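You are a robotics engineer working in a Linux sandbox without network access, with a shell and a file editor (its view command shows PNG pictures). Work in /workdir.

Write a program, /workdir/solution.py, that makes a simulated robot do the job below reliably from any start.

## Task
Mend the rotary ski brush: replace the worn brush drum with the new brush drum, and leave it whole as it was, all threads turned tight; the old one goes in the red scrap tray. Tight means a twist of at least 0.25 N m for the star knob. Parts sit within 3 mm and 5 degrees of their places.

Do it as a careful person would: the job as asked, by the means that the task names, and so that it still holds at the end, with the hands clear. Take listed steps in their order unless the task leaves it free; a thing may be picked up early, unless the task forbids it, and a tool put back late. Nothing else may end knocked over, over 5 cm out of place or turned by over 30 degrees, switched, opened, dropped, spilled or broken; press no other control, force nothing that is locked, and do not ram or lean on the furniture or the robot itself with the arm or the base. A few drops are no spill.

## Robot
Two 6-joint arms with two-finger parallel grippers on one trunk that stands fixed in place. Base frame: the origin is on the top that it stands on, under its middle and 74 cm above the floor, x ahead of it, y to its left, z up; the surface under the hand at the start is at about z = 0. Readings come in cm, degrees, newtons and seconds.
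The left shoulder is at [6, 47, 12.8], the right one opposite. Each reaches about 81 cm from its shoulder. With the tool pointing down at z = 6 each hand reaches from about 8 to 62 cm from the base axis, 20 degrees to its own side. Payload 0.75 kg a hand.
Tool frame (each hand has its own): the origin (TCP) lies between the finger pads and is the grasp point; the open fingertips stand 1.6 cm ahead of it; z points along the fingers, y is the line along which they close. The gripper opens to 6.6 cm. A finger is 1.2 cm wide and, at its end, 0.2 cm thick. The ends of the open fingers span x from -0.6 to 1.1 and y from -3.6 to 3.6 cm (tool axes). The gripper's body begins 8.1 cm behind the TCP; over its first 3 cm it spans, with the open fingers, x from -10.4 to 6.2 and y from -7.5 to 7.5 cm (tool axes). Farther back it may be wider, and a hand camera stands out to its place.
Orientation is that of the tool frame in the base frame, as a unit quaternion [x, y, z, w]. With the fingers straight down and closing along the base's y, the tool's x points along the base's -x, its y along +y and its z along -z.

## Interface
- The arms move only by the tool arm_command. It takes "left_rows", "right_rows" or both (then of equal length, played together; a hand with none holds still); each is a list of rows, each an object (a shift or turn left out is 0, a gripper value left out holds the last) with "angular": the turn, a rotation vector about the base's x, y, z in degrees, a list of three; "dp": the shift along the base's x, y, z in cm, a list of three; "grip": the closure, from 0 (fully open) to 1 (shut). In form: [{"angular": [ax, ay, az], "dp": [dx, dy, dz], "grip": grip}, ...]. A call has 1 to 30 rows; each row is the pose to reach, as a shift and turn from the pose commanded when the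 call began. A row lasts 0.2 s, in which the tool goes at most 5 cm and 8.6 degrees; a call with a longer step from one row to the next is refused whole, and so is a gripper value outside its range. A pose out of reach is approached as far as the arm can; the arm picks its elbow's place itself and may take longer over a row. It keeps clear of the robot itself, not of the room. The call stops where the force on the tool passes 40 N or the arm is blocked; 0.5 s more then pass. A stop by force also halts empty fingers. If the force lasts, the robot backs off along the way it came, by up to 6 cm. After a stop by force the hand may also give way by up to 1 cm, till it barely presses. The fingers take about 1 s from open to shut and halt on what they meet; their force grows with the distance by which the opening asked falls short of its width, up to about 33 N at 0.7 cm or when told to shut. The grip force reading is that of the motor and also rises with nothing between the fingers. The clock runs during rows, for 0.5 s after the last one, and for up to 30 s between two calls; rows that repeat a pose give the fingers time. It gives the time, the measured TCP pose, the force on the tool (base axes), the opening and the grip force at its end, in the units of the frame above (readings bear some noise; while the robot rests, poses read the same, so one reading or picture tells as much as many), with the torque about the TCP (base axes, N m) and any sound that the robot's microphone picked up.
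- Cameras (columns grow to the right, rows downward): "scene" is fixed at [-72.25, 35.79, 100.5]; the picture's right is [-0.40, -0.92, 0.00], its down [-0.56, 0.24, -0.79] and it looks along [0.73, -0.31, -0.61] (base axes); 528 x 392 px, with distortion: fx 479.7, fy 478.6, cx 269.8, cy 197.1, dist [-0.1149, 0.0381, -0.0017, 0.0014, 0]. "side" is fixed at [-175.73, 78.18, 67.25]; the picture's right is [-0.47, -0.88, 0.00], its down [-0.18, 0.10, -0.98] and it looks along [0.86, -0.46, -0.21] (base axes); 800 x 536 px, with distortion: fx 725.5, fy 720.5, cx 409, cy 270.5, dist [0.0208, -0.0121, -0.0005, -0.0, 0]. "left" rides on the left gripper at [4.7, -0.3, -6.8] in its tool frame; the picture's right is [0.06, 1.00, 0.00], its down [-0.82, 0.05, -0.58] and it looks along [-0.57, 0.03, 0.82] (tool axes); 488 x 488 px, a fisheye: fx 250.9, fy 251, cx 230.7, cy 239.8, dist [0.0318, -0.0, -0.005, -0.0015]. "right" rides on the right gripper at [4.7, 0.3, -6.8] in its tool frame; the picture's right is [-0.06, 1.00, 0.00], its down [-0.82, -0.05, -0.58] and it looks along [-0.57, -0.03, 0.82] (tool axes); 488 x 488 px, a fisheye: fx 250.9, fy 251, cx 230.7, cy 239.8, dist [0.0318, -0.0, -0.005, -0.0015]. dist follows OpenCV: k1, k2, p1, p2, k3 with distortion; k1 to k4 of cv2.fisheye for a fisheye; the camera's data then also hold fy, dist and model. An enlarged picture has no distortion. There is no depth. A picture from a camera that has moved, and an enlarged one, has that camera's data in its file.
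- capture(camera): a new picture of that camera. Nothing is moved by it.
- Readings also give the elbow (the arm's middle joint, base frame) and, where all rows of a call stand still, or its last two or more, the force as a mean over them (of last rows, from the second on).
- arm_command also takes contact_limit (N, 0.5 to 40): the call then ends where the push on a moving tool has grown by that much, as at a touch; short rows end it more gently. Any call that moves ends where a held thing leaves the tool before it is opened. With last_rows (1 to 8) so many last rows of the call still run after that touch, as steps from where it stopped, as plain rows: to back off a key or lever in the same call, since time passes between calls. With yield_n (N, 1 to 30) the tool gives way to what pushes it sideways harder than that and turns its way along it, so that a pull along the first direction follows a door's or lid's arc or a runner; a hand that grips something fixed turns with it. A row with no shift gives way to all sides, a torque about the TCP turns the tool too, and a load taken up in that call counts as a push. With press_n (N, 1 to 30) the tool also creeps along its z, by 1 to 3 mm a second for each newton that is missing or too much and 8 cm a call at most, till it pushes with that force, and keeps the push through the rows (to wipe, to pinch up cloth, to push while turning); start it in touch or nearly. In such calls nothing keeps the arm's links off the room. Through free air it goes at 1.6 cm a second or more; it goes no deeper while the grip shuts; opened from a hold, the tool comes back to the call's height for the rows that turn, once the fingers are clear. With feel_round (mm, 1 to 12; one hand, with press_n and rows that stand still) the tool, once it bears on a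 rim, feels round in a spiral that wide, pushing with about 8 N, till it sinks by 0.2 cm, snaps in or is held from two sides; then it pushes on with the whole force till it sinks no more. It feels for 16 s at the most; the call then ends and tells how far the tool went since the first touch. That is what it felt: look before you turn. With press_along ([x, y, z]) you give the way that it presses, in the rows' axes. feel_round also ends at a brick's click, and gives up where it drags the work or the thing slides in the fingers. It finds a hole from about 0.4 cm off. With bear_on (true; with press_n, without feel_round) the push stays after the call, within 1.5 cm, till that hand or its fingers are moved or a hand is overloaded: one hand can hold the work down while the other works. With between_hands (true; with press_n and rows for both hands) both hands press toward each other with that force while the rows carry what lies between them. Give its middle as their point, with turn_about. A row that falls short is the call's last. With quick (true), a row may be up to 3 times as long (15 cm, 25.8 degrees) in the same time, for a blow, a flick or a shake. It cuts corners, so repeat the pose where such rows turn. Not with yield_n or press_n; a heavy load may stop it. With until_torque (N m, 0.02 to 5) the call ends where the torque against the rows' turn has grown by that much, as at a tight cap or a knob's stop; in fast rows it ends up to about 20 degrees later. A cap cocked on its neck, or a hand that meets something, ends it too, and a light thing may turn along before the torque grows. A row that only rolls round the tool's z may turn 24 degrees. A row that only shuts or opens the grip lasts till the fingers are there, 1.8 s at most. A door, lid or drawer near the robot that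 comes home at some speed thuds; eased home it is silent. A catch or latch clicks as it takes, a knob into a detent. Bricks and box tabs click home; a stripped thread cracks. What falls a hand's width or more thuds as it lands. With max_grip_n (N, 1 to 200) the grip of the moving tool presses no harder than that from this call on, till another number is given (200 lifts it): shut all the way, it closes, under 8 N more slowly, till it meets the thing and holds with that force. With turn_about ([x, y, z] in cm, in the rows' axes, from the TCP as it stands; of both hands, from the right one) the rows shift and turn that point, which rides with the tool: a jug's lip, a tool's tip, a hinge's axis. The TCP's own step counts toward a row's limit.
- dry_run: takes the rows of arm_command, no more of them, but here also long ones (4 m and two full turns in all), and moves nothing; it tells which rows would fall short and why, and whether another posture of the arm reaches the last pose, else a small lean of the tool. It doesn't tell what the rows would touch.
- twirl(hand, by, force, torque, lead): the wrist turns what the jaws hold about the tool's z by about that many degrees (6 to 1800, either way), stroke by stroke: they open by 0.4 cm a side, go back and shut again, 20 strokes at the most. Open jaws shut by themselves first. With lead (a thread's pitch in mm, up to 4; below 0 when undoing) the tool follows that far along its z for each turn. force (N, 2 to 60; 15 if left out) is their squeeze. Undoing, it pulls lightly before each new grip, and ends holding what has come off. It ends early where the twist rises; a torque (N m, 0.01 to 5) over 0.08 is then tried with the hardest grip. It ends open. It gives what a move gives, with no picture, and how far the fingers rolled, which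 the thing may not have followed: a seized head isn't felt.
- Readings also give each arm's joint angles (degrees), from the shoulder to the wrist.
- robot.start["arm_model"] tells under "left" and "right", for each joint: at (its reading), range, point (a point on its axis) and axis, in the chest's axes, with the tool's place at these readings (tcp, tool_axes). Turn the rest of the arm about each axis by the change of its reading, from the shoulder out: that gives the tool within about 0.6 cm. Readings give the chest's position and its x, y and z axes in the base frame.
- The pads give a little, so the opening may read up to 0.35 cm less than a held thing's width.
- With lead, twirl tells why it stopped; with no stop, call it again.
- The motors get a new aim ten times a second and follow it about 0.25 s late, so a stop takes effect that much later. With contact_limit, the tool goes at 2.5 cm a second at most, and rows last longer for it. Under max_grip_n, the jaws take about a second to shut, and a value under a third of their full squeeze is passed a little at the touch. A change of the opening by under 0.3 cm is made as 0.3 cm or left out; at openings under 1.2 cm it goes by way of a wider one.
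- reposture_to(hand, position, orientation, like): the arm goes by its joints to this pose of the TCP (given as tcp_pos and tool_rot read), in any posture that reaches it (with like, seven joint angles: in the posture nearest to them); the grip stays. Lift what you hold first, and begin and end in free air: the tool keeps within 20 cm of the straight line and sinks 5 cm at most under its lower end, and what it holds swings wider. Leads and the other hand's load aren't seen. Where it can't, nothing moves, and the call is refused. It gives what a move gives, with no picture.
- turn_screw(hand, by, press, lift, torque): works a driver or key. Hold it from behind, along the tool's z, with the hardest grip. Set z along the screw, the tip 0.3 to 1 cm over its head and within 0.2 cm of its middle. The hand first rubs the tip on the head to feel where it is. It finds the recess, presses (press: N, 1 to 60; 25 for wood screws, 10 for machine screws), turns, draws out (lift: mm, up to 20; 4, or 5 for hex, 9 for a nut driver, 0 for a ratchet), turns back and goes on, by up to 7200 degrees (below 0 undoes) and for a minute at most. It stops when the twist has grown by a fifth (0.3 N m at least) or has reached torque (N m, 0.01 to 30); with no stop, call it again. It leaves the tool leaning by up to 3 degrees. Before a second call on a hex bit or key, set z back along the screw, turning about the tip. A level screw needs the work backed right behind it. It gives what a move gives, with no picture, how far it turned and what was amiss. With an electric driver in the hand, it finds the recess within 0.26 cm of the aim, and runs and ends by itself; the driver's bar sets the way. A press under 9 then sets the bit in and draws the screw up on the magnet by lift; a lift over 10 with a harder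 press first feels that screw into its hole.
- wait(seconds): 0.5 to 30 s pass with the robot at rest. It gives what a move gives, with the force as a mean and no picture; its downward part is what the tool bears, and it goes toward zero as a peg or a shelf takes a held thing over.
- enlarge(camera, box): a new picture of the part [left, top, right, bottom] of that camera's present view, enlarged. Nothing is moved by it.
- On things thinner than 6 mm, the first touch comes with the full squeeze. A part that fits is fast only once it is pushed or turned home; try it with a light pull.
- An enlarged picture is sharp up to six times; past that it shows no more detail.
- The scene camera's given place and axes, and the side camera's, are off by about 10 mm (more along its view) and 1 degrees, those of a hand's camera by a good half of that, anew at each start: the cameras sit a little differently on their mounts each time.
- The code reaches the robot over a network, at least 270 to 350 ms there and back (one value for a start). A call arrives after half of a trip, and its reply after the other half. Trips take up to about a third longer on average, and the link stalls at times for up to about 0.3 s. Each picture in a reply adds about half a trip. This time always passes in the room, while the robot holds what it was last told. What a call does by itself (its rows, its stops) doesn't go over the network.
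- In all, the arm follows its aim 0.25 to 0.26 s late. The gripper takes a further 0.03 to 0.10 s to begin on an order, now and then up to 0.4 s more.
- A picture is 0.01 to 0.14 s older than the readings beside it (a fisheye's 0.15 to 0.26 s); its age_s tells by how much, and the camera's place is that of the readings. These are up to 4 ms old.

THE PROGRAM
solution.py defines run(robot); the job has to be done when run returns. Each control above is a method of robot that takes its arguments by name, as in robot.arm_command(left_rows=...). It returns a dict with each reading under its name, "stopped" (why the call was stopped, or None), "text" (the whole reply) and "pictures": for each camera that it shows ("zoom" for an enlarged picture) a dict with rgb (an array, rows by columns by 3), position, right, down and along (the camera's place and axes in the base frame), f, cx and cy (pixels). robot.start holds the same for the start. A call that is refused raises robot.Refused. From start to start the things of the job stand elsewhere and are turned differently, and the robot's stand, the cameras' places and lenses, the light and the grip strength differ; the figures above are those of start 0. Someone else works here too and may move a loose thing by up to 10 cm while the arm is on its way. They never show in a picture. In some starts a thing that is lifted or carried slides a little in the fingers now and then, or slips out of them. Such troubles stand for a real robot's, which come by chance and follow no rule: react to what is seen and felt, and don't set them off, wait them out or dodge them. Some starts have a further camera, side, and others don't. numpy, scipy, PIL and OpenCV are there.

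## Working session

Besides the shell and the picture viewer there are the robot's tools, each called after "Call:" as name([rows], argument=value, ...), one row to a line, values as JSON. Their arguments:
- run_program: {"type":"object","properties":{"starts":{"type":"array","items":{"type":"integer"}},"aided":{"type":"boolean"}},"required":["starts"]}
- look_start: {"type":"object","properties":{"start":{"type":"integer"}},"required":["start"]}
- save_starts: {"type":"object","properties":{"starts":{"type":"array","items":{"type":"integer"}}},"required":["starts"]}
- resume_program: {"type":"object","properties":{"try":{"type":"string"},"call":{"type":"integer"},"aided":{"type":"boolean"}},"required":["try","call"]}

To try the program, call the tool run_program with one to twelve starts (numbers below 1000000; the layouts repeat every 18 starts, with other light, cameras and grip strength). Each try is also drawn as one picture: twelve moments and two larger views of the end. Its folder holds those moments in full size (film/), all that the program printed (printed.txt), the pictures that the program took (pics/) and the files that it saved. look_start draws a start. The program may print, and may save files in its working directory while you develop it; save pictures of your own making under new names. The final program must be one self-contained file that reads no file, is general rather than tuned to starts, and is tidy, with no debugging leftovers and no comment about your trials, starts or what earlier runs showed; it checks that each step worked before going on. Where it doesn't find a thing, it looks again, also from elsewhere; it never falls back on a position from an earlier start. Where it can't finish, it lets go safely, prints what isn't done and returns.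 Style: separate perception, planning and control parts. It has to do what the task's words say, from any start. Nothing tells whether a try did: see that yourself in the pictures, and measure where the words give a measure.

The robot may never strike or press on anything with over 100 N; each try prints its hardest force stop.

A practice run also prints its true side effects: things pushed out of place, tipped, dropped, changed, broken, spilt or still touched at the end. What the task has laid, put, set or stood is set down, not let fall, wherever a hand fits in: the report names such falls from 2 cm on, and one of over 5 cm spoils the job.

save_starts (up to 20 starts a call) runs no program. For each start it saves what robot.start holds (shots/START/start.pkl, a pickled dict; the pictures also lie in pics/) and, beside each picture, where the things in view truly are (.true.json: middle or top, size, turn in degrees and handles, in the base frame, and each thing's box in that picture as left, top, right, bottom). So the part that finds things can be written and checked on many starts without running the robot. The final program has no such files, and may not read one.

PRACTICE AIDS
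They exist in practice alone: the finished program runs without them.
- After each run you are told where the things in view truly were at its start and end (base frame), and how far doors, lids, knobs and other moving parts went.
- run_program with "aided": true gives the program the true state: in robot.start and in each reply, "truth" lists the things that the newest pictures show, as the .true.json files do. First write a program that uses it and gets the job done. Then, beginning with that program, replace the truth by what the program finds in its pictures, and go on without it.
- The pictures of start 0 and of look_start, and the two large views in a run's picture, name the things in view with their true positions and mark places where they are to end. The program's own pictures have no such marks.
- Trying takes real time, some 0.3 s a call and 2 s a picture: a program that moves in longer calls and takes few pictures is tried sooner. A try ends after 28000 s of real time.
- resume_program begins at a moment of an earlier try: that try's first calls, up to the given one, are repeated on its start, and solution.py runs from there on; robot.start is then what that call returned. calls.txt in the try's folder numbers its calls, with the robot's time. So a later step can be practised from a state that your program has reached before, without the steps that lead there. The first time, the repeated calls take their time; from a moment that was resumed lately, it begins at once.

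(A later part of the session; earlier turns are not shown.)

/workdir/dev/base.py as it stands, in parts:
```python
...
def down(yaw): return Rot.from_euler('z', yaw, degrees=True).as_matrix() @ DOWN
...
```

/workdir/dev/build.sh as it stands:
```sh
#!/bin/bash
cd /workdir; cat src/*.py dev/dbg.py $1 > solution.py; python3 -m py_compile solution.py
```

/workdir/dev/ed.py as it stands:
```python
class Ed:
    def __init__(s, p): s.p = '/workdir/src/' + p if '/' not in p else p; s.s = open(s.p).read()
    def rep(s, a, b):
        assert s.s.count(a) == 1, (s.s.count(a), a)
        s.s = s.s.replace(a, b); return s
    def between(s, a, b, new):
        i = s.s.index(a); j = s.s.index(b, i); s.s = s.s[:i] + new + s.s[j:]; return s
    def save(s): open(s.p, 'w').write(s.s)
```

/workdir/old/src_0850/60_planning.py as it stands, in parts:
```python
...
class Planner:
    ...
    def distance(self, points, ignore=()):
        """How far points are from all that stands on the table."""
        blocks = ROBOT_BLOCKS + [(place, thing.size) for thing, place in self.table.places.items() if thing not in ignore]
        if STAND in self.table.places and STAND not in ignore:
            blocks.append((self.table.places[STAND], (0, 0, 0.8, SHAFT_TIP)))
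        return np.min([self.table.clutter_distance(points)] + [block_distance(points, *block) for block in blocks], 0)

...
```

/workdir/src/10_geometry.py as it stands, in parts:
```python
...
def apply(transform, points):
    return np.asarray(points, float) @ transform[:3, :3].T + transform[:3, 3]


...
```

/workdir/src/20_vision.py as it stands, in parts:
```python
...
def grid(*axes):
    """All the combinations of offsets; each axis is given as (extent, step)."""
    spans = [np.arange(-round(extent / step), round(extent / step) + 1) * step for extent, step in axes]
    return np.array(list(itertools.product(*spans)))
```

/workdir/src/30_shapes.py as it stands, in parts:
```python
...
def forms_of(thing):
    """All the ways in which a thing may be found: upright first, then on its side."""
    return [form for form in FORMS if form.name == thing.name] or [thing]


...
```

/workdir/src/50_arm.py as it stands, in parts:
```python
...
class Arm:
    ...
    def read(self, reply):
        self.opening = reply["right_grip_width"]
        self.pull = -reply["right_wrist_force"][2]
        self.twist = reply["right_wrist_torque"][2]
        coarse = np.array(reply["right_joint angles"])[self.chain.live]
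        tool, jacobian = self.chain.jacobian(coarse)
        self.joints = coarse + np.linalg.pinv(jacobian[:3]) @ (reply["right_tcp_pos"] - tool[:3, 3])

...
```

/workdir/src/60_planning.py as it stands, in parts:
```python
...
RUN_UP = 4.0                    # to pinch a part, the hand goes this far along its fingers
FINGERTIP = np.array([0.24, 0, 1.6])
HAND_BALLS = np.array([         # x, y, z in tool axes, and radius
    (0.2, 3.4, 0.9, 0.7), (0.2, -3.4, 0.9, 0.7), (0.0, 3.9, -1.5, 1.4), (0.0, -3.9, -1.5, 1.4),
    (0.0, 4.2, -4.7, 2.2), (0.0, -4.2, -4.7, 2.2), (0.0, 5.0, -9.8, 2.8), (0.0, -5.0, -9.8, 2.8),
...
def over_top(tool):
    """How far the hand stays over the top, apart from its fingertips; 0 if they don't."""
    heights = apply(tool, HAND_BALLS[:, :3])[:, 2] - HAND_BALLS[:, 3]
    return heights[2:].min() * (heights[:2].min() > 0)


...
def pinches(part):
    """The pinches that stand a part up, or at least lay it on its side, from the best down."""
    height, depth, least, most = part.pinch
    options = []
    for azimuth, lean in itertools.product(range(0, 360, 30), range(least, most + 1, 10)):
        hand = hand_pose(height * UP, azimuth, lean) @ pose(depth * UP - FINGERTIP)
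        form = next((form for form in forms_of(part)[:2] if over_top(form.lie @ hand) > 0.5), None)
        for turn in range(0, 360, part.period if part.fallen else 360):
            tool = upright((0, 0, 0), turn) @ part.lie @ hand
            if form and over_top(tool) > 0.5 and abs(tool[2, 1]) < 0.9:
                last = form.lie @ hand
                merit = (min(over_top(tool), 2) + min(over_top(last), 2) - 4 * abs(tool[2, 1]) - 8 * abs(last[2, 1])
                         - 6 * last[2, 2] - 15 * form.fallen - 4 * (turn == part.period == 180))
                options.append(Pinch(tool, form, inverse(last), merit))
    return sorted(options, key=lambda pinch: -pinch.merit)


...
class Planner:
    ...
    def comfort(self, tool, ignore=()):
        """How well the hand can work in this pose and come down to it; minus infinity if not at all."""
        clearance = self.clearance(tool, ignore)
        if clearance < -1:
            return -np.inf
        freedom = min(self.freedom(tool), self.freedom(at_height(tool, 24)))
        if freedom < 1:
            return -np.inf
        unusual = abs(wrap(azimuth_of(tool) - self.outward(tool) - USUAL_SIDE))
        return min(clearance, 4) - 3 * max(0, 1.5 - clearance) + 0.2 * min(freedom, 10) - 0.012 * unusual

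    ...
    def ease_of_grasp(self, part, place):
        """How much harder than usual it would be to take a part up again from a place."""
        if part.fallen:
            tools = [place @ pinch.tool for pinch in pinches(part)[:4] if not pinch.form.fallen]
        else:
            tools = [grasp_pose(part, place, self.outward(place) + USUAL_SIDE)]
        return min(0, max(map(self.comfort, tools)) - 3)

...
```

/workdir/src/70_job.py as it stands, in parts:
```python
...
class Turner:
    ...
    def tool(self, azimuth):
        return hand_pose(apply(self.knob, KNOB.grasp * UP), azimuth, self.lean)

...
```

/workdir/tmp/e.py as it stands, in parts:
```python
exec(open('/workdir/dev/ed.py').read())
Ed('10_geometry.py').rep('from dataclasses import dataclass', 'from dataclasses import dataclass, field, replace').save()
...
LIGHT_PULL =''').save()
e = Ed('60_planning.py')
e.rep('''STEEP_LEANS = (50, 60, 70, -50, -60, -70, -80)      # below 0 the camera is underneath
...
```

```bash
cd /workdir; sed -n 300,580p src/70_job.py; cat dev/main.py dev/main_d.py dev/dbg.py dev/sum.sh
```

```text
        for _ in range(3):
            if not arm.lower(way):
                raise Mishap(f"the {part.name} missed the shaft")
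            if arm.height < tool[2, 3] + 0.8:
                self.table.stack.append(part)
                self.let_go()
                return
            arm.feel_for_hole()
        raise Mishap(f"the {part.name} does not go onto the shaft")


# =============================================================================
# Control: turning the knob
# =============================================================================

UNDO, TIGHTEN = 1, -1
LEAD = 0.125 / 360              # cm to the degree
JAWS_APART = 5.4
TIGHT = 0.42                    # N m: well over what is asked, and under what turns the whole stand


class Turner:
    """Turns the knob a sixth of a turn at a time, by swinging the hand round the shaft."""

    def __init__(self, handler):
        self.handler, self.scout, self.arm, self.table = handler, handler.scout, handler.arm, handler.table
        self.undone = 0.0           # degrees from tight
        self.idle_twists = []       # what the twist reads while the knob runs freely
        self.axis = self.yaw = self.middle = self.lean = None

    @property
    def knob(self):
        return upright(np.r_[self.axis, KNOB.seat + np.clip(self.undone * LEAD, 0, THREAD)], self.yaw)

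    def tool(self, azimuth):
        return hand_pose(apply(self.knob, KNOB.grasp * UP), azimuth, self.lean)

    def arc(self, first, last, step=7.5):
        count = int(np.ceil(abs(last - first) / step - 0.3)) or 1
        return [self.tool(azimuth) for azimuth in np.linspace(first, last, count + 1)[1:]]

    def span(self, way):
        """The azimuths at which the next stroke begins, square to the knob's flats, and ends."""
        last = self.middle + 30 * way
        return last - way * ((way * (last - self.yaw) - 4) % 60 + 4), last

    def note(self, seen):
        if seen is None:
            self.table.forget(KNOB)
            raise Mishap("the knob is not seen on the shaft")
        self.axis, self.yaw = seen[:2, 3], yaw_of(seen)

    def reach(self, way):
        """Puts the open jaws round the knob."""
        self.note(self.scout.seated(KNOB))
        self.middle, self.lean = self.handler.planner.strokes(apply(self.knob, KNOB.grasp * UP))
        tool = self.tool(self.span(way)[0])
        self.scout.travel(moved(tool, 3 * UP))
        self.arm.go(tool, JAWS_APART)

    def turn(self, first, last, opening=None):
        self.arm.follow(self.arc(first, last), opening, free=False)
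        if abs(self.arm.opening - KNOB.width) > 0.3:
            raise Mishap("the fingers missed the knob")
        self.undone += last - first
        self.yaw = last

    def swing_back(self, way, look):
        self.arm.follow(self.arc(self.yaw, self.span(way)[0]), JAWS_APART)
        if look:
            self.note(self.scout.sight(KNOB, self.knob, reach=0.6, rise=0.4, turn=12))
            self.arm.go(self.tool(self.span(way)[0]))

    def take_off(self):
        self.reach(UNDO)
        for count in range(1, 50):
            self.turn(*self.span(UNDO), opening=0)
            if self.undone * LEAD > THREAD - 0.07 and self.arm.rises():
                self.handler.lift(KNOB, at_height(self.knob, self.arm.height - KNOB.grasp))
                return
            self.swing_back(UNDO, look=count % 8 == 1)
        raise Mishap("the knob does not come off")

    def start_thread(self):
        """Sets the held knob on the shaft and turns it till a light pull shows that it has caught."""
        arm, seat = self.arm, self.table.seat(KNOB)
        self.axis = seat[:2, 3]
        self.middle, self.lean = self.handler.planner.strokes(apply(seat, (KNOB.grasp + THREAD) * UP))
        tool = self.handler.hover_over_shaft(putting(arm.hold, seat[:3, 3], self.middle + 25))
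        if not arm.lower(line(arm.goal, moved(tool, -0.3 * UP), 0.3)):
            raise Mishap("the knob missed the shaft")
        pressing = at_height(tool, arm.height - 0.3)
        arm.follow([swung(pressing, seat[:3, 3], -turn) for turn in np.linspace(7, 50, 7)], free=False)
        if arm.rises():
            raise Mishap("the knob's thread did not catch")
        self.yaw = yaw_of(arm.pose @ arm.hold)
        self.undone = min(self.undone, THREAD / LEAD + 90) - 50
        self.table.stack.append(KNOB)
        self.handler.let_go()

    def tighten(self):
        """Runs the knob down, the last turns in small steps, till its twist has grown by TIGHT."""
        self.reach(TIGHTEN)
        for count in itertools.count(1):
            if self.creep() if self.undone < 240 and self.idle_twists else self.run_down():
                break
            if self.undone < -900:
                raise Mishap("the knob does not get tight")
            self.swing_back(TIGHTEN, look=count % 8 == 1)
        self.arm.go(moved(self.arm.goal, 4 * UP), JAWS_APART)

    def added_twist(self):
        return self.arm.twist - np.median(self.idle_twists)

    def run_down(self):
        """One whole stroke. Tells whether the knob got tight in it."""
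        self.turn(*self.span(TIGHTEN), opening=0)
        self.idle_twists.append(self.arm.twist)
        return self.added_twist() > TIGHT

    def creep(self):
        """The same in small steps. A twist that stays high but grows no more is all that the stand will bear."""
        first, last = self.span(TIGHTEN)
        self.arm.grip(0)
        twists = [0]
        while first > last:
            step = min(first - last, 12 if twists[-1] < 0.12 else 5)
            self.turn(first, first - step)
            first -= step
            twists.append(self.added_twist())
            if twists[-1] > TIGHT or min(twists[-4:]) > 0.75 * TIGHT:
                return True
        return False


# =============================================================================
# The job
# =============================================================================

ATTEMPTS = 12                   # at one step


class Job:
    """The steps of the repair. Each can be begun anew from whatever a mishap has left."""

    def __init__(self, robot):
        self.robot = robot
        self.arm, self.table = Arm(robot), Table()
        self.planner = Planner(self.arm, self.table)
        self.scout = Scout(self.arm, self.table, self.planner)
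        self.handler = Handler(self.scout)
        self.turner = Turner(self.handler)
        self.scrapped = False

    def steps(self):
        return [("find the things", self.scout.get_bearings),
                ("take off the star knob", lambda: self.remove(KNOB)),
                ("take off the dust guard", lambda: self.remove(GUARD)),
                ("take off the clamp disc", lambda: self.remove(DISC)),
                ("put the worn drum in the scrap tray", self.scrap),
                ("fit the new drum", lambda: self.fit(NEW_DRUM)),
                ("fit the clamp disc", lambda: self.fit(DISC)),
                ("fit the dust guard", lambda: self.fit(GUARD)),
                ("tighten the star knob", self.screw_on),
                ("check that the worn drum is in the tray", self.scrap)]

    def fetch(self, part):
        if part not in self.table.stack:
            self.handler.pick_up(part)
        elif part is KNOB:
            self.turner.take_off()
        else:
            self.handler.take_off(part)

    def remove(self, part):
        if part in self.table.stack:
            self.fetch(part)
            self.handler.park()
        self.handler.stand_up(part)

    def in_tray(self):
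        """Whether the worn drum stands in the tray, where the hand set it down."""
        drum = self.table.places.get(WORN_DRUM)
        return self.scrapped and drum is not None and block_distance(drum[:3, 3], self.table.places[TRAY], (*TRAY.size[:3], 9)) < -2.5

    def scrap(self):
        if not self.in_tray():
            self.scrapped = False
            self.fetch(WORN_DRUM)
            self.scout.look_past_load(TRAY)
            self.scout.refresh(TRAY, turn=12)
            self.handler.set_down(self.planner.choose(*self.planner.tray_poses(self.arm.hold), "reach into the tray"))
            self.scrapped = True
        self.scout.inspect(TRAY)
        self.scout.refresh(WORN_DRUM, rise=0.8)
        if not self.in_tray():
            raise Mishap("the worn drum is not in the tray")

    def fit(self, part):
        if part not in self.table.stack:
            self.fetch(part)
            self.handler.put_on()
        seen = self.scout.seated(part)
        if seen is None:
            self.table.forget(part)
            raise Mishap(f"the {part.name} is not in its seat")
        if part is GUARD and self.askew(seen) > 2.5:
            self.fetch(part)
            raise Mishap("the dust guard is askew")

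    def askew(self, guard):
        return abs(wrap(yaw_of(guard) - yaw_of(self.table.places[STAND])))

    def screw_on(self):
        if KNOB not in self.table.stack:
            self.fit(GUARD)
            self.fetch(KNOB)
            self.turner.start_thread()
        self.turner.tighten()
        guard = self.scout.seated(GUARD)
        if self.turner.undone > 800 or (guard is not None and self.askew(guard) > 4):
            self.fetch(KNOB)
            raise Mishap("the knob got tight with a part out of its seat")

    def look_for(self, part, where):
        """Finds a part that left the fingers over this place."""
        if self.scout.seated(part) is not None:
            self.table.stack.append(part)
        else:
            self.table.places[part] = at_height(upright(where[:3, 3]), 0)
            self.scout.search(part)

    def recover(self):
        """Gets back to an empty hand in free air, with every part accounted for."""
        arm, table = self.arm, self.table
        if arm.load:
            if apart(arm.pose @ arm.hold, table.places[STAND]) < 5:
                self.handler.lift_over_shaft()
            self.handler.park()
        where = arm.pose
        arm.go(at_height(arm.pose, max(arm.height, 19)), min(arm.opening + 1.5, FULL_OPENING) if arm.opening > 1 else 3)
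        arm.grip(FULL_OPENING)
        if self.scout.calibrated:
            for part in PARTS:
                if part not in table.stack and table.form_of(part) is None:
                    self.look_for(part, where)
            self.scout.inspect(STAND)

    def insist(self, step):
        for attempt in range(ATTEMPTS):
            try:
                if attempt:
                    self.recover()
                step()
                return True
            except (Mishap, self.robot.Refused) as trouble:
                print(f"Trouble: {trouble}")
                self.planner.unlucky.append(self.planner.latest)
        return False

    def withdraw(self):
        """Sets down whatever is held and takes the hand up and away."""
        if self.arm.load:
            self.recover()
        self.arm.go(at_height(self.arm.pose, max(self.arm.height, 20)), FULL_OPENING)
        self.scout.travel(hand_pose(*SURVEY[0], 35))


def run(robot):
    job = Job(robot)
    steps = job.steps()
    while steps and job.insist(steps[0][1]):
        steps.pop(0)
    job.insist(job.withdraw)
    print("Not done: " + "; ".join(name for name, _ in steps) if steps else "The brush is mended.")
def run(robot): dev_run(robot)
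def run(robot):
    Turner.tighten = lambda self: setattr(self, 'undone', 0)
    dev_run(robot, hook=dropper({GUARD: 2, DISC: 1, WORN_DRUM: 1, NEW_DRUM: 1, KNOB: 2}), only=9)


import pickle, os, copyreg, time, functools, traceback
np.set_printoptions(precision=2, suppress=True, linewidth=190)
NAMES = {'star knob': 'star knob', 'dust guard': 'dust guard', 'clamp disc': 'clamp disc', 'worn drum': 'worn brush drum', 'new drum': 'new brush drum', 'scrap tray': 'red scrap tray', 'stand': 'brush stand', 'brush': 'brush stand', 'shaft': 'brush stand'}
THINGS = {t.name: t for t in (STAND, WHOLE_BRUSH, TRAY, KNOB, GUARD, DISC, WORN_DRUM, NEW_DRUM)}
LOG = None
for _f, _k in zip(FORMS[5:], 'Gback Gface Wside Wprop Nside Nprop Kside Ktip Kinv Dprop'.split()): THINGS[_k] = _f
OLD = dict(F0='Gback', F1='Gface', F2='Wside', F3='Nside')
def key_of(x): return [k for k, v in THINGS.items() if v is x][0]
def log(*a):
    if LOG is not None: print(*a, file=LOG, flush=True)
class Spy:
    def __init__(s, robot): s.r = robot; s.start = robot.start; s.Refused = robot.Refused; s.truth = robot.start.get('truth') or []; s.log = []; s.n = 0; s.last = robot.start; s.t = 0; s.held = lambda: None
    def __getattr__(s, name):
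        def call(**kw):
            s.n += 1; r = getattr(s.r, name)(**kw)
            for t in r.get('truth') or []:
                old = [u for u in s.truth if u['name'] == t['name']]; held = s.held()
                if old and 'centre' in t and t['name'] != held and (np.linalg.norm(np.subtract(t['centre'], old[0]['centre'])) > 0.6 or abs(t.get('tilt', 0) - old[0].get('tilt', 0)) > 10):
                    log('   ** MOVED', s.n, name, t['name'], old[0]['centre'], '->', t['centre'], 'yaw', old[0]['yaw'], t['yaw'], 'tilt', t.get('tilt'))
            if r.get('truth'): s.truth = r['truth'] + [dict(t, stale=True) for t in s.truth if t['name'] not in [u['name'] for u in r['truth']]]
            s.log.append((name, kw, {k: v for k, v in r.items() if k != 'pictures'}))
            if 't' in r:
                s.last = r; s.t = r['t']
                extra = [x for x in r['text'].split('\n') if not x.startswith(('left_', 'right_', 'chest', 't:', 'right joints'))]
                if extra: log('   >>', s.n, str(extra)[:400])
            return r
        return call
    def thing(s, name):
        for t in s.truth:
            if t['name'] == NAMES.get(name, name): return t
        return dict(name=name, centre=[0,0,0], yaw=0, tilt=0, foot_top_z=[0,0], stale=True)
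    def brief(s, name):
        t = s.thing(name); return f"{name} {t.get('centre')} y{t['yaw']} t{t.get('tilt')} f{t.get('foot_top_z', [0])[0]}{' (stale)' if t.get('stale') else ''}"
def overlay(view, outline, name, scale=1.5):
    im = cv2.resize(np.clip(255*(view.rgb[:,:,::-1]/255.)**0.7,0,255).astype(np.uint8), None, fx=scale, fy=scale, interpolation=cv2.INTER_CUBIC)
    if outline is not None:
        px = view.project(outline.points)
        for u, ok in zip((px+0.5)*scale-0.5, view.shows(px)):
            if np.abs(u).max() < 1e4: cv2.circle(im, (int(u[0]*16), int(u[1]*16)), 14, (0,255,0) if ok else (0,0,255), -1, cv2.LINE_AA, 4)
    if name: cv2.imwrite(name, im)
    return im
def enc(x):
    if isinstance(x, Thing): return ('THING', key_of(x))
    if isinstance(x, dict): return {enc(k): enc(v) for k, v in x.items()}
    if isinstance(x, list): return [enc(v) for v in x]
    return x
def dec(x):
    if isinstance(x, tuple) and len(x) == 2 and isinstance(x[0], str) and x[0] == 'THING': return THINGS[x[1]]
    if isinstance(x, dict): return {dec(k): dec(v) for k, v in x.items()}
    if isinstance(x, list): return [dec(v) for v in x]
    return x
def plain(o): return enc({k: v for k, v in vars(o).items() if not isinstance(v, (Arm, Table, Planner, Scout, Handler, Turner, Kinematics, View, Spy)) and k != 'robot'})
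def save_job(job, name, **kw):
    pickle.dump(dict({k: plain(getattr(job, k)) for k in ('arm', 'table', 'scout', 'turner')}, scrapped=job.scrapped, start=job.robot.start, n=job.robot.n, truth=job.robot.truth, **kw), open(name, 'wb'))
def load_job(robot, name):
    d = pickle.load(open(name, 'rb')); robot.start = d['start']; robot.n = d['n']; robot.truth = d['truth']; job = Job(robot)
    for k in ('arm', 'table', 'scout', 'turner'): vars(getattr(job, k)).update(dec(d[k]))
    job.scrapped = d.get('scrapped', d.get('step', 0) > 4); job.table.map_clutter(); return job, d
SIGHTS = []
def instrument(robot, job):
    g = globals(); plain_sight, plain_fit, plain_find = g['fit_thing'], g['fit_pose'], g['likely_places']; last = {}
    def fit(*a, **k):
        r = plain_fit(*a, **k); last['fit'] = r; return r
    def spy_sight(view, thing, guess, **k):
        t0 = time.process_time(); r = plain_sight(view, thing, guess, **k); T, q = last['fit']
        log(f'   sight#{len(SIGHTS)} {key_of(thing)} q{q:.2f}', T[:3,3], f'y{yaw_of(T):.1f} t{tilt_of(T):.1f} d', gap(T, guess)[:3], '|', robot.brief(thing.name), f'{time.process_time()-t0:.1f}s', 'NONE' if r[1] <= SURE else '')
        SIGHTS.append(dict(thing=key_of(thing), picture=view.picture, camera=view.camera, tool=view.tool, hidden=np.packbits(view.hidden), guess=guess, k=k, found=T, q=q, truth=robot.truth, n=robot.n))
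        return r
    def spy_find(thing, views, table, *a):
        t0 = time.process_time(); r = plain_find(thing, views, table, *a)
        log('   find', thing[0].name, [(*p[:2,3].round(1).tolist(), round(yaw_of(p))) for p in r[:4]], '|', robot.brief(thing[0].name), f'{time.process_time()-t0:.1f}s'); return r
    g['fit_thing'], g['fit_pose'], g['likely_places'] = spy_sight, fit, spy_find
    arm = job.arm; robot.held = lambda: arm.load and NAMES[arm.load.name]
    def state():
        e = gap(arm.pose, arm.goal); r = robot.last
        return f"p{arm.pose[:3,3]} az{azimuth_of(arm.pose):.0f} err{e[:3]} w{arm.opening} F{r['right_wrist_force']} Tz{arm.twist}" + (' | ' + robot.brief(arm.load.name) if arm.load else '')
    def trace(cls, name, level, after=True):
        f = getattr(cls, name)
        @functools.wraps(f)
        def w(self, *a, **k):
            args = ' '.join(key_of(x) if isinstance(x, Thing) else f'{x:.0f}' if isinstance(x, (int, float)) else '' for x in a)
            if level < 2: log(' '*level + f'[{robot.n} {robot.t}] {name} {args}')
            r = f(self, *a, **k)
            if level >= 2: log(' '*level + f'[{robot.n} {robot.t}] {name} {args}', r if isinstance(r, bool) else '', state(), robot.brief('star knob') + ' ' + robot.brief('stand') if name == 'turn' else '')
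            return r
        setattr(cls, name, w)
    for cls, names in ((Job, 'remove scrap fit screw_on recover look_for withdraw'), (Scout, 'get_bearings')):
        for n in names.split(): trace(cls, n, 0)
    for cls, names in ((Scout, 'calibrate search check_stand inspect approach measure_hold'), (Handler, 'grasp take_off let_go set_down put_on rearrange'), (Turner, 'reach take_off start_thread tighten')):
        for n in names.split(): trace(cls, n, 1)
    trace(Turner, 'turn', 2)
    for n in 'follow grip lower rises feel_for_hole'.split(): trace(Arm, n, 4)
    plain_init = Mishap.__init__
    def init(self, *a): log('!!!! MISHAP', robot.n, robot.t, *a, state()); Exception.__init__(self, *a)
    Mishap.__init__ = init
def dev_run(robot, state=None, only=None, hook=None):
    global LOG
    LOG = open('log.txt', 'w'); robot = Spy(robot); first = 0
    if state: job, d = load_job(robot, state); first = d['step']
    else: job = Job(robot)
    instrument(robot, job); steps = job.steps(); done = True
    try:
        if hook: hook(job, robot)
        for k in range(first, only or len(steps)):
            if k: save_job(job, f'state{k}.pkl', step=k); log(f'==== step {k} at call {robot.n}')
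            if not job.insist(steps[k][1]): print('NOT DONE', steps[k][0]); done = False; break
        if not only: job.insist(job.withdraw)
        else: save_job(job, f'state{only}.pkl', step=only)
        print('done' if done else 'gave up', robot.n, robot.t)
    except Exception as e:
        log('!!!! MISHAP CRASH', traceback.format_exc()); print('CRASH', repr(e)[:100])
    finally:
        pickle.dump(SIGHTS, open('sights.pkl', 'wb')); pickle.dump(robot.log, open('calls.pkl', 'wb'))
def after_slip(part, n):
    def hook(job, robot):
        robot.n = n; job.arm.read(robot.last); job.arm.start_afresh(); job.table.forget(part); job.insist(job.recover)
    return hook
def dropper(plan, seed=0):
    """Test aid: opens the fingers for a moment during long carries. plan: part -> how many times."""
    def hook(job, robot):
        rng = np.random.default_rng(int(abs(robot.start['right_tcp_pos'][0]) * 1000) + seed); arm = job.arm; plain = robot.__getattr__('arm_command')
        def command(**kw):
            rows = kw['right_rows']; part = arm.load
            if part and plan.get(part, 0) > 0 and len(rows) >= 5 and np.linalg.norm(rows[-1].get('dp', [0,0,0])[:2]) > 8 and rng.random() < 0.7 and tilt_of(arm.pose @ arm.hold) < 20 and abs(tilt_of(arm.hold) - 180 + LEAN) < 12 and arm.hold[0, 2] > 0:
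                plan[part] -= 1; k = int(rng.integers(1, len(rows) - 1)); rows = [dict(r) for r in rows]
                rows[k]['grip'] = max(0, 1 - (arm.opening + 0.6) / FULL_OPENING); rows = rows[:k+3] + [rows[min(k+2, len(rows)-1)]] * 3
                plain(right_rows=rows); r = plain(right_rows=[dict(grip=1)]); r['stopped'] = 'dropped'
                log('!!!! TEST DROP', robot.n, 'row', k, robot.brief(part.name)); return r
            return plain(**kw)
        robot.arm_command = command
    return hook
#!/bin/bash
for r in /workdir/runs/$1_*; do echo "$(basename $r): $(grep -c 'sight#' $r/log.txt) sights, low: $(grep 'sight#' $r/log.txt | grep -E 'q0\.[0-6]|NONE' | sed -E 's/ +sight(#[0-9]+) (.*) (q[0-9.]+) .*[0-9]s ?(NONE)?/\1 \2 \3\4/' | tr '\n' ';') $(tail -1 $r/printed.txt)"; grep -E "MISHAP|MOVED|>>" $r/log.txt | cut -c1-${2:-200} | head -${3:-8}; done
```

```bash
cd /workdir; ls runs | cut -d_ -f1 | uniq -c | tail -15; grep -H "MOVED" runs/03[3-7]_*/log.txt | cut -c1-170 | head -50; cat dev/t25.py; sed -n 1,60p dev/t21.py
```

```text
      8 024
      1 025
      1 026
      3 027
      1 028
      1 029
      6 030
     12 031
     12 032
      1 033
      1 034
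      8 036
     12 037
      6 038
      6 039
runs/033_start95/log.txt:   ** MOVED 307 arm_command dust guard [42.0, -49.6, 4.6] -> [41.2, -56.1, 4.6] yaw -124.0 -125.0 tilt 0
runs/033_start95/log.txt:   ** MOVED 308 enlarge dust guard [41.2, -56.1, 4.6] -> [41.0, -57.3, 4.6] yaw -125.0 -125.0 tilt 0
runs/034_start95/log.txt:   ** MOVED 328 arm_command dust guard [42.0, -49.6, 4.6] -> [14.4, -31.7, 2.4] yaw -124.0 -19.0 tilt 84
runs/036_start109/log.txt:   ** MOVED 213 arm_command dust guard [51.3, -36.1, 2.6] -> [52.1, -35.1, 2.8] yaw -61.0 -71.0 tilt 92
runs/036_start109/log.txt:   ** MOVED 215 arm_command dust guard [51.7, -35.5, 3.0] -> [51.5, -36.3, 2.9] yaw -89.0 -93.0 tilt 90
runs/036_start109/log.txt:   ** MOVED 217 arm_command dust guard [51.5, -35.9, 3.0] -> [50.1, -36.9, 3.0] yaw -95.0 -92.0 tilt 90
runs/036_start109/log.txt:   ** MOVED 218 arm_command dust guard [50.1, -36.9, 3.0] -> [49.5, -37.9, 3.0] yaw -92.0 -103.0 tilt 90
runs/036_start109/log.txt:   ** MOVED 219 arm_command dust guard [49.5, -37.9, 3.0] -> [48.9, -40.4, 2.6] yaw -103.0 -102.0 tilt 90
runs/036_start110/log.txt:   ** MOVED 157 arm_command new brush drum [49.7, -30.4, 3.5] -> [50.8, -29.7, 3.5] yaw 180.0 -175.0 tilt 0
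runs/036_start110/log.txt:   ** MOVED 157 arm_command star knob [37.3, -41.5, 1.2] -> [37.6, -42.1, 1.2] yaw 163.0 167.0 tilt 0
runs/036_start110/log.txt:   ** MOVED 209 arm_command dust guard [46.6, -39.0, 2.6] -> [46.0, -38.8, 2.6] yaw -44.0 -40.0 tilt 90
runs/036_start110/log.txt:   ** MOVED 327 arm_command worn brush drum [34.3, -25.3, 3.9] -> [35.2, -27.1, 3.9] yaw -100.0 -102.0 tilt 0
runs/036_start116/log.txt:   ** MOVED 219 arm_command star knob [37.4, -41.9, 1.2] -> [39.3, -44.4, 1.2] yaw 164.0 -118.0 tilt 0
runs/036_start118/log.txt:   ** MOVED 195 arm_command dust guard [19.2, -26.6, 2.6] -> [19.7, -27.1, 2.6] yaw 38.0 37.0 tilt 90
runs/037_start133/log.txt:   ** MOVED 267 arm_command clamp disc [36.6, -46.6, 0.6] -> [35.9, -45.7, 0.6] yaw -119.0 -119.0 tilt 0
runs/037_start133/log.txt:   ** MOVED 268 enlarge clamp disc [35.9, -45.7, 0.6] -> [32.3, -41.1, 0.6] yaw -119.0 -130.0 tilt 0
runs/037_start135/log.txt:   ** MOVED 232 arm_command new brush drum [46.7, -31.5, 3.5] -> [43.2, -35.2, 3.5] yaw 107.0 105.0 tilt 0
runs/037_start137/log.txt:   ** MOVED 296 arm_command clamp disc [50.8, -33.0, 0.6] -> [50.1, -34.0, 0.6] yaw -104.0 -105.0 tilt 0
runs/037_start137/log.txt:   ** MOVED 297 enlarge clamp disc [50.1, -34.0, 0.6] -> [47.1, -38.1, 0.6] yaw -105.0 -110.0 tilt 0
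runs/037_start137/log.txt:   ** MOVED 298 dry_run clamp disc [47.1, -38.1, 0.6] -> [45.4, -40.4, 0.6] yaw -110.0 -110.0 tilt 0
exec(open('/workdir/dev/lib.py').read())
lean = lambda t: np.degrees(np.arctan2(-(t[:3,2] @ heading(azimuth_of(t))), -t[2,2]))
for f in FORMS:
    P = pinches(f); print(key_of(f), np.round(f.size,1), len(P), [(round(azimuth_of(p.tool)), round(lean(p.tool)), round(p.tool[2,1],1), key_of(p.form)[:5], round(lean(inverse(p.hold))), round(p.merit,1)) for p in P[:6]])
exec(open('/workdir/dev/lib.py').read())
rng = np.random.default_rng(1)
lean = lambda t: np.degrees(np.arctan2(-(t[:3,2] @ heading(azimuth_of(t))), -t[2,2]))
for key in sys.argv[2:]:
  F0 = THINGS[key]; P = forms_of(F0)[0]; ok = n = 0; goes = []
  for s in (126,127,128,129,130,131,132,133):
    for rep in range(int(sys.argv[1])):
      r = Stub(); r.n=0; job, d = load_job(r, f'runs/037_start{s}/state5.pkl'); pl, arm, table = job.planner, job.arm, job.table
      a, b = table.places[table.form_of(P)][:3,3], table.places[STAND][:3,3]; table.forget(P); F = F0
      while True:
        place = upright((a + rng.uniform(0, 1) * (b - a) + rng.normal(0, 6, 3)) * (1,1,0), rng.uniform(-180, 180))
        if table.distance(place[:3,3][None])[0] > P.radius + 0.5 and table.grounded(place[:3,3])[2] == 0: break
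      table.places[F] = place; t0 = time.time(); msg = f'{key} {s} {place[:2,3]} {yaw_of(place):4.0f} room {table.distance(place[:3,3][None], [F])[0]:.0f}'; n += 1; show = False
      try:
        for go in range(4):
          pl.viewpoint(place, back=0, height=12)
          pc = pl.pinching(F); tool = table.places[F] @ pc.tool; form = pc.form; pl_ = tool @ pc.hold
          msg += f' \n    pick side {wrap(azimuth_of(tool)-pl.outward(tool)):.0f} lean {lean(tool):.0f} roll {tool[2,1]:.2f} z{tool[2,3]:.1f} free {pl.freedom(tool):.0f} clr {pl.clearance(tool,[F]):.1f} -> {key_of(form)}'
          way = pl.route(tool @ pose(-RUN_UP*UP)); arm.joint_path(way)
          arm.load, arm.hold = form, inverse(tool) @ pl_; table.forget(F); arm.joints = arm.posture(at_height(tool, 14))
          end = pl.parking(form, arm.hold); way = pl.route(moved(end, 3*UP)); jp = arm.joint_path(way)
          low = min(apply(t @ arm.hold, form.hull)[:,2].min() for t in way)
          msg += f' | park {end[:2,3]} z{end[2,3]:.1f} side {wrap(azimuth_of(end)-pl.outward(end)):.0f} lean {lean(end):.0f} roll {end[2,1]:.2f} free {pl.freedom(end):.0f} low {low:.1f} j6 {jp[0,5]:.0f}>{jp[-1,5]:.0f}'
          p = end @ arm.hold; place = table.places[form] = upright(p[:3,3], yaw_of(p)); arm.load = None; arm.joints = arm.posture(moved(end, 4.5*UP))
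          arm.joint_path(pl.route(pl.viewpoint(p, back=0, height=30))); F = form
          show |= low < 1 or pl.freedom(end) < 3
          if not form.fallen: break
        tools, merits = pl.grasps(P, table.places[P]); msg += f' | repick {max(merits):.1f}'; ok += 1; goes.append(go+1)
        if show or max(merits) < 0 or n <= 2: print(msg, f'{time.time()-t0:.0f}s')
      except (Mishap, KeyError) as e: print(msg + ' MISHAP ' + repr(e)[:80])
  print('==', key, ok, n, goes)
```

```bash
cd /workdir; cp -r src old/src_1630; cat > tmp/e1.py <<'EOF'
exec(open('/workdir/dev/ed.py').read())
e = Ed('60_planning.py')
e.rep('''    """The pinches that stand a part up, or at least lay it on its side, from the best down."""''',
      '''    """The pinches that stand a part up, or else lay it on its side or just move it, from the best down."""''')
e.rep('''        form = next((form for form in forms_of(part)[:2] if over_top(form.lie @ hand) > 0.5), None)
''','''        form = next((form for form in forms_of(part)[:2] if over_top(form.lie @ hand) > 0.5), part)
''')
e.rep('''            if form and over_top(tool) > 0.5 and abs(tool[2, 1]) < 0.9:''','''            if over_top(tool) > 0.5 and abs(tool[2, 1]) < 0.9:''')
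e.rep('''- 6 * last[2, 2] - 15 * form.fallen - 4 * (turn == part.period == 180))''','''- 6 * last[2, 2] - 15 * form.fallen - 15 * (form is part) - 4 * (turn == part.period == 180))''')
e.rep('''pinches(part)[:4] if not pinch.form.fallen]''','''pinches(part)[:3]]''')
e.save()
EOF
python tmp/e1.py; cat dev/lib.py | head -20; dev/build.sh dev/main.py; python dev/t25.py
```

```text
import glob, json, pickle, sys, os
for _f in sorted(glob.glob('/workdir/src/*.py')): exec(compile(open(_f).read(), _f, 'exec'))
exec(compile(open('/workdir/dev/dbg.py').read(), '/workdir/dev/dbg.py', 'exec'))
def shot(s):
    start = pickle.load(open(f'/workdir/shots/{s}/start.pkl','rb')); seen = {}
    for f in glob.glob(f'/workdir/shots/{s}/pics/*.true.json'):
        d = json.load(open(f)); d = d if isinstance(d, list) else d.get('things', d)
        for t in d: seen[t['name']] = t
    return start, seen
class Stub:
    Refused = KeyError
    def dry_run(s, **k): return {'text': ''}
def load_run(path, s):
    views, log, truth0, cal = pickle.load(open(path + '/views.pkl', 'rb')); r = Stub(); r.start = shot(s % 18)[0]; job = Job(r); arm = job.arm
    arm.joint_offsets, arm.flange, arm.mount = cal['off'], cal['flange'], cal['mount']; out = []
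    for tag, pic, joints, truth in views:
        v = arm.view(pic); v.tag = tag; v.truth = {t['name']: t for t in truth}; v.j0 = joints; out.append(v)
    return job, out, log
def load_sights(path):
    out = []
star knob [0.  0.  2.1 2.3] 120 [(-150, 0, np.float64(0.0), 'star ', 0, np.float64(-5.0)), (0, 0, np.float64(0.0), 'star ', 0, np.float64(-5.0)), (30, 0, np.float64(0.0), 'star ', 0, np.float64(-5.0)), (60, 0, np.float64(0.0), 'star ', 0, np.float64(-5.0)), (90, 0, np.float64(0.0), 'star ', 0, np.float64(-5.0)), (120, 0, np.float64(0.0), 'star ', 0, np.float64(-5.0))]
dust guard [0.  0.  3.9 9.2] 192 [(-150, 0, np.float64(0.0), 'dust ', 0, np.float64(-5.0)), (0, 0, np.float64(0.0), 'dust ', 0, np.float64(-5.0)), (30, 0, np.float64(0.0), 'dust ', 0, np.float64(-5.0)), (60, 0, np.float64(0.0), 'dust ', 0, np.float64(-5.0)), (90, 0, np.float64(0.0), 'dust ', 0, np.float64(-5.0)), (120, 0, np.float64(0.0), 'dust ', 0, np.float64(-5.0))]
clamp disc [0.  0.  2.2 1.2] 120 [(-150, 0, np.float64(0.0), 'clamp', 0, np.float64(-5.0)), (0, 0, np.float64(0.0), 'clamp', 0, np.float64(-5.0)), (30, 0, np.float64(0.0), 'clamp', 0, np.float64(-5.0)), (60, 0, np.float64(0.0), 'clamp', 0, np.float64(-5.0)), (90, 0, np.float64(0.0), 'clamp', 0, np.float64(-5.0)), (120, 0, np.float64(0.0), 'clamp', 0, np.float64(-5.0))]
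worn drum [0.  0.  2.7 7. ] 144 [(-150, 0, np.float64(0.0), 'worn ', 0, np.float64(-5.0)), (0, 0, np.float64(0.0), 'worn ', 0, np.float64(-5.0)), (30, 0, np.float64(0.0), 'worn ', 0, np.float64(-5.0)), (60, 0, np.float64(0.0), 'worn ', 0, np.float64(-5.0)), (90, 0, np.float64(0.0), 'worn ', 0, np.float64(-5.0)), (120, 0, np.float64(0.0), 'worn ', 0, np.float64(-5.0))]
new drum [0.  0.  2.7 7. ] 144 [(-150, 0, np.float64(0.0), 'new d', 0, np.float64(-5.0)), (0, 0, np.float64(0.0), 'new d', 0, np.float64(-5.0)), (30, 0, np.float64(0.0), 'new d', 0, np.float64(-5.0)), (60, 0, np.float64(0.0), 'new d', 0, np.float64(-5.0)), (90, 0, np.float64(0.0), 'new d', 0, np.float64(-5.0)), (120, 0, np.float64(0.0), 'new d', 0, np.float64(-5.0))]
Gback [4.6 3.9 0.  7.8] 30 [(-180, -60, np.float64(0.0), 'dust ', 30, np.float64(8.8)), (0, 50, np.float64(0.0), 'dust ', -40, np.float64(8.6)), (-180, -50, np.float64(0.0), 'dust ', 40, np.float64(8.6)), (-180, -40, np.float64(0.0), 'dust ', 50, np.float64(7.9)), (0, 40, np.float64(0.0), 'dust ', -50, np.float64(7.9)), (-180, -30, np.float64(0.0), 'dust ', 60, np.float64(7.0))]
Gface [4.6 3.9 0.  4.8] 9 [(180, -44, np.float64(0.0), 'dust ', 40, np.float64(8.6)), (0, 44, np.float64(-0.0), 'dust ', -40, np.float64(8.5)), (180, -34, np.float64(0.0), 'dust ', 50, np.float64(7.9)), (0, 34, np.float64(-0.0), 'dust ', -50, np.float64(7.9)), (180, -24, np.float64(0.0), 'dust ', 60, np.float64(7.0)), (0, 24, np.float64(-0.0), 'dust ', -60, np.float64(7.0))]
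Wside [3.5 2.7 0.  5.4] 40 [(180, -50, np.float64(0.0), 'worn ', 40, np.float64(8.4)), (180, -40, np.float64(0.0), 'worn ', 50, np.float64(7.9)), (0, 40, np.float64(0.0), 'worn ', -50, np.float64(7.9)), (0, 50, np.float64(0.0), 'worn ', -40, np.float64(7.4)), (0, 30, np.float64(0.0), 'worn ', -60, np.float64(6.9)), (0, -50, np.float64(0.0), 'worn ', 40, np.float64(4.4))]
Wprop [4.3 2.7 0.  7.7] 114 [(180, -55, np.float64(0.0), 'worn ', 10, np.float64(9.9)), (180, -45, np.float64(0.0), 'worn ', 20, np.float64(9.6)), (0, 45, np.float64(0.0), 'worn ', -20, np.float64(9.6)), (0, 35, np.float64(0.0), 'worn ', -30, np.float64(9.2)), (180, -35, np.float64(0.0), 'worn ', 30, np.float64(9.2)), (0, 55, np.float64(0.0), 'worn ', -10, np.float64(9.1))]
Nside [3.5 2.7 0.  5.4] 40 [(180, -50, np.float64(0.0), 'new d', 40, np.float64(8.4)), (180, -40, np.float64(0.0), 'new d', 50, np.float64(7.9)), (0, 40, np.float64(0.0), 'new d', -50, np.float64(7.9)), (0, 50, np.float64(0.0), 'new d', -40, np.float64(7.4)), (0, 30, np.float64(0.0), 'new d', -60, np.float64(6.9)), (0, -50, np.float64(0.0), 'new d', 40, np.float64(4.4))]
Nprop [4.3 2.7 0.  7.7] 114 [(180, -55, np.float64(0.0), 'new d', 10, np.float64(9.9)), (180, -45, np.float64(0.0), 'new d', 20, np.float64(9.6)), (0, 45, np.float64(0.0), 'new d', -20, np.float64(9.6)), (0, 35, np.float64(0.0), 'new d', -30, np.float64(9.2)), (180, -35, np.float64(0.0), 'new d', 30, np.float64(9.2)), (0, 55, np.float64(0.0), 'new d', -10, np.float64(9.1))]
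Kside [1.2 2.1 0.  3.9] 20 [(180, -50, np.float64(0.0), 'star ', 40, np.float64(7.8)), (0, 40, np.float64(-0.0), 'star ', -50, np.float64(7.0)), (180, 0, np.float64(0.0), 'Kside', 0, np.float64(-20.0)), (0, 0, np.float64(-0.0), 'Kside', 0, np.float64(-20.0)), (180, -10, np.float64(0.0), 'Kside', -10, np.float64(-20.1)), (180, 10, np.float64(0.0), 'Kside', 10, np.float64(-20.1))]
Ktip [2.2 2.1 0.  3.8] 20 [(0, 40, np.float64(-0.0), 'star ', -10, np.float64(9.9)), (180, -40, np.float64(0.0), 'star ', 10, np.float64(9.9)), (180, -30, np.float64(0.0), 'star ', 20, np.float64(9.6)), (0, 30, np.float64(-0.0), 'star ', -20, np.float64(9.6)), (180, -50, np.float64(0.0), 'star ', 0, np.float64(9.4)), (180, -20, np.float64(0.0), 'star ', 30, np.float64(9.2))]
Kinv [2.1 2.1 0.  2.3] 648 [(0, 40, np.float64(-0.0), 'Kside', -50, np.float64(-8.7)), (60, 40, np.float64(-0.0), 'Kside', -50, np.float64(-8.7)), (120, 40, np.float64(-0.0), 'Kside', -50, np.float64(-8.7)), (-180, 40, np.float64(-0.0), 'Kside', -50, np.float64(-8.7)), (-120, 40, np.float64(-0.0), 'Kside', -50, np.float64(-8.7)), (-60, 40, np.float64(-0.0), 'Kside', -50, np.float64(-8.7))]
Dprop [2.2 2.2 0.  3. ] 62 [(0, 27, np.float64(0.0), 'clamp', 0, np.float64(10.0)), (180, -27, np.float64(0.0), 'clamp', 0, np.float64(10.0)), (0, 17, np.float64(0.0), 'clamp', -10, np.float64(9.9)), (180, -37, np.float64(0.0), 'clamp', -10, np.float64(9.9)), (0, 37, np.float64(0.0), 'clamp', 10, np.float64(9.9)), (180, -17, np.float64(0.0), 'clamp', 10, np.float64(9.9))]
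```

```bash
cd /workdir; cat > tmp/e1.py <<'EOF'
exec(open('/workdir/dev/ed.py').read())
e = Ed('60_planning.py')
e.rep('''pinches(part)[:3]]''','''pinches(part)[:4] if pinch.merit > pinches(part)[0].merit - 5]''')
e.rep('''FINGERTIP = np.array([0.24, 0, 1.6])
''','''FINGERTIP = np.array([0.24, 0, 1.6])
JAW_LINE = FINGERTIP + grid((0, 1), (3.2, 0.4), (0, 1))         # on which the fingertips close
''')
e.rep('''        if clearance < -1:
''','''        if clearance < -1 or self.table.distance(apply(tool, JAW_LINE), ignore).min() < 0.1:
''')
e.save()
EOF
python tmp/e1.py; dev/build.sh dev/main.py; time python dev/t21.py 1 Kinv Kside Gback 2>&1 | grep -E "==|MISHAP" | cut -c1-220
```

```text
Still running in the background as job /tmp/bash_jobs.1000/15860431ba9d (pid 11021).
```

```bash
sleep 60; cat /tmp/bash_jobs.1000/15860431ba9d/stdout; ps aux --sort=-%cpu | head -4 | cut -c1-200
```

```text
== Kinv 8 8 [3, 2, 2, 2, 2, 2, 2, 3]
== Kside 8 8 [2, 2, 1, 2, 2, 1, 1, 2]
== Gback 8 8 [1, 1, 1, 1, 1, 1, 1, 1]
USER       PID %CPU %MEM    VSZ   RSS TTY      STAT START   TIME COMMAND
root         1  0.4  0.3  67636 14608 ?        S<Ll 06:12   3:01 /process_api --firecracker-init --addr 0.0.0.0:2024 --max-ws-buffer-size 32768 --block-local-connections --log-vsock-port 5002 --contro
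root      4386  0.4  0.0      0     0 ?        I    09:00   1:50 [kdamond.0]
```

```bash
cd /workdir; dev/build.sh dev/main.py; tail -3 solution.py; df -h /workdir | tail -1
```

```text
        robot.arm_command = command
    return hook
def run(robot): dev_run(robot)
/dev/vda        252G  8.4G   73G  11% /
```

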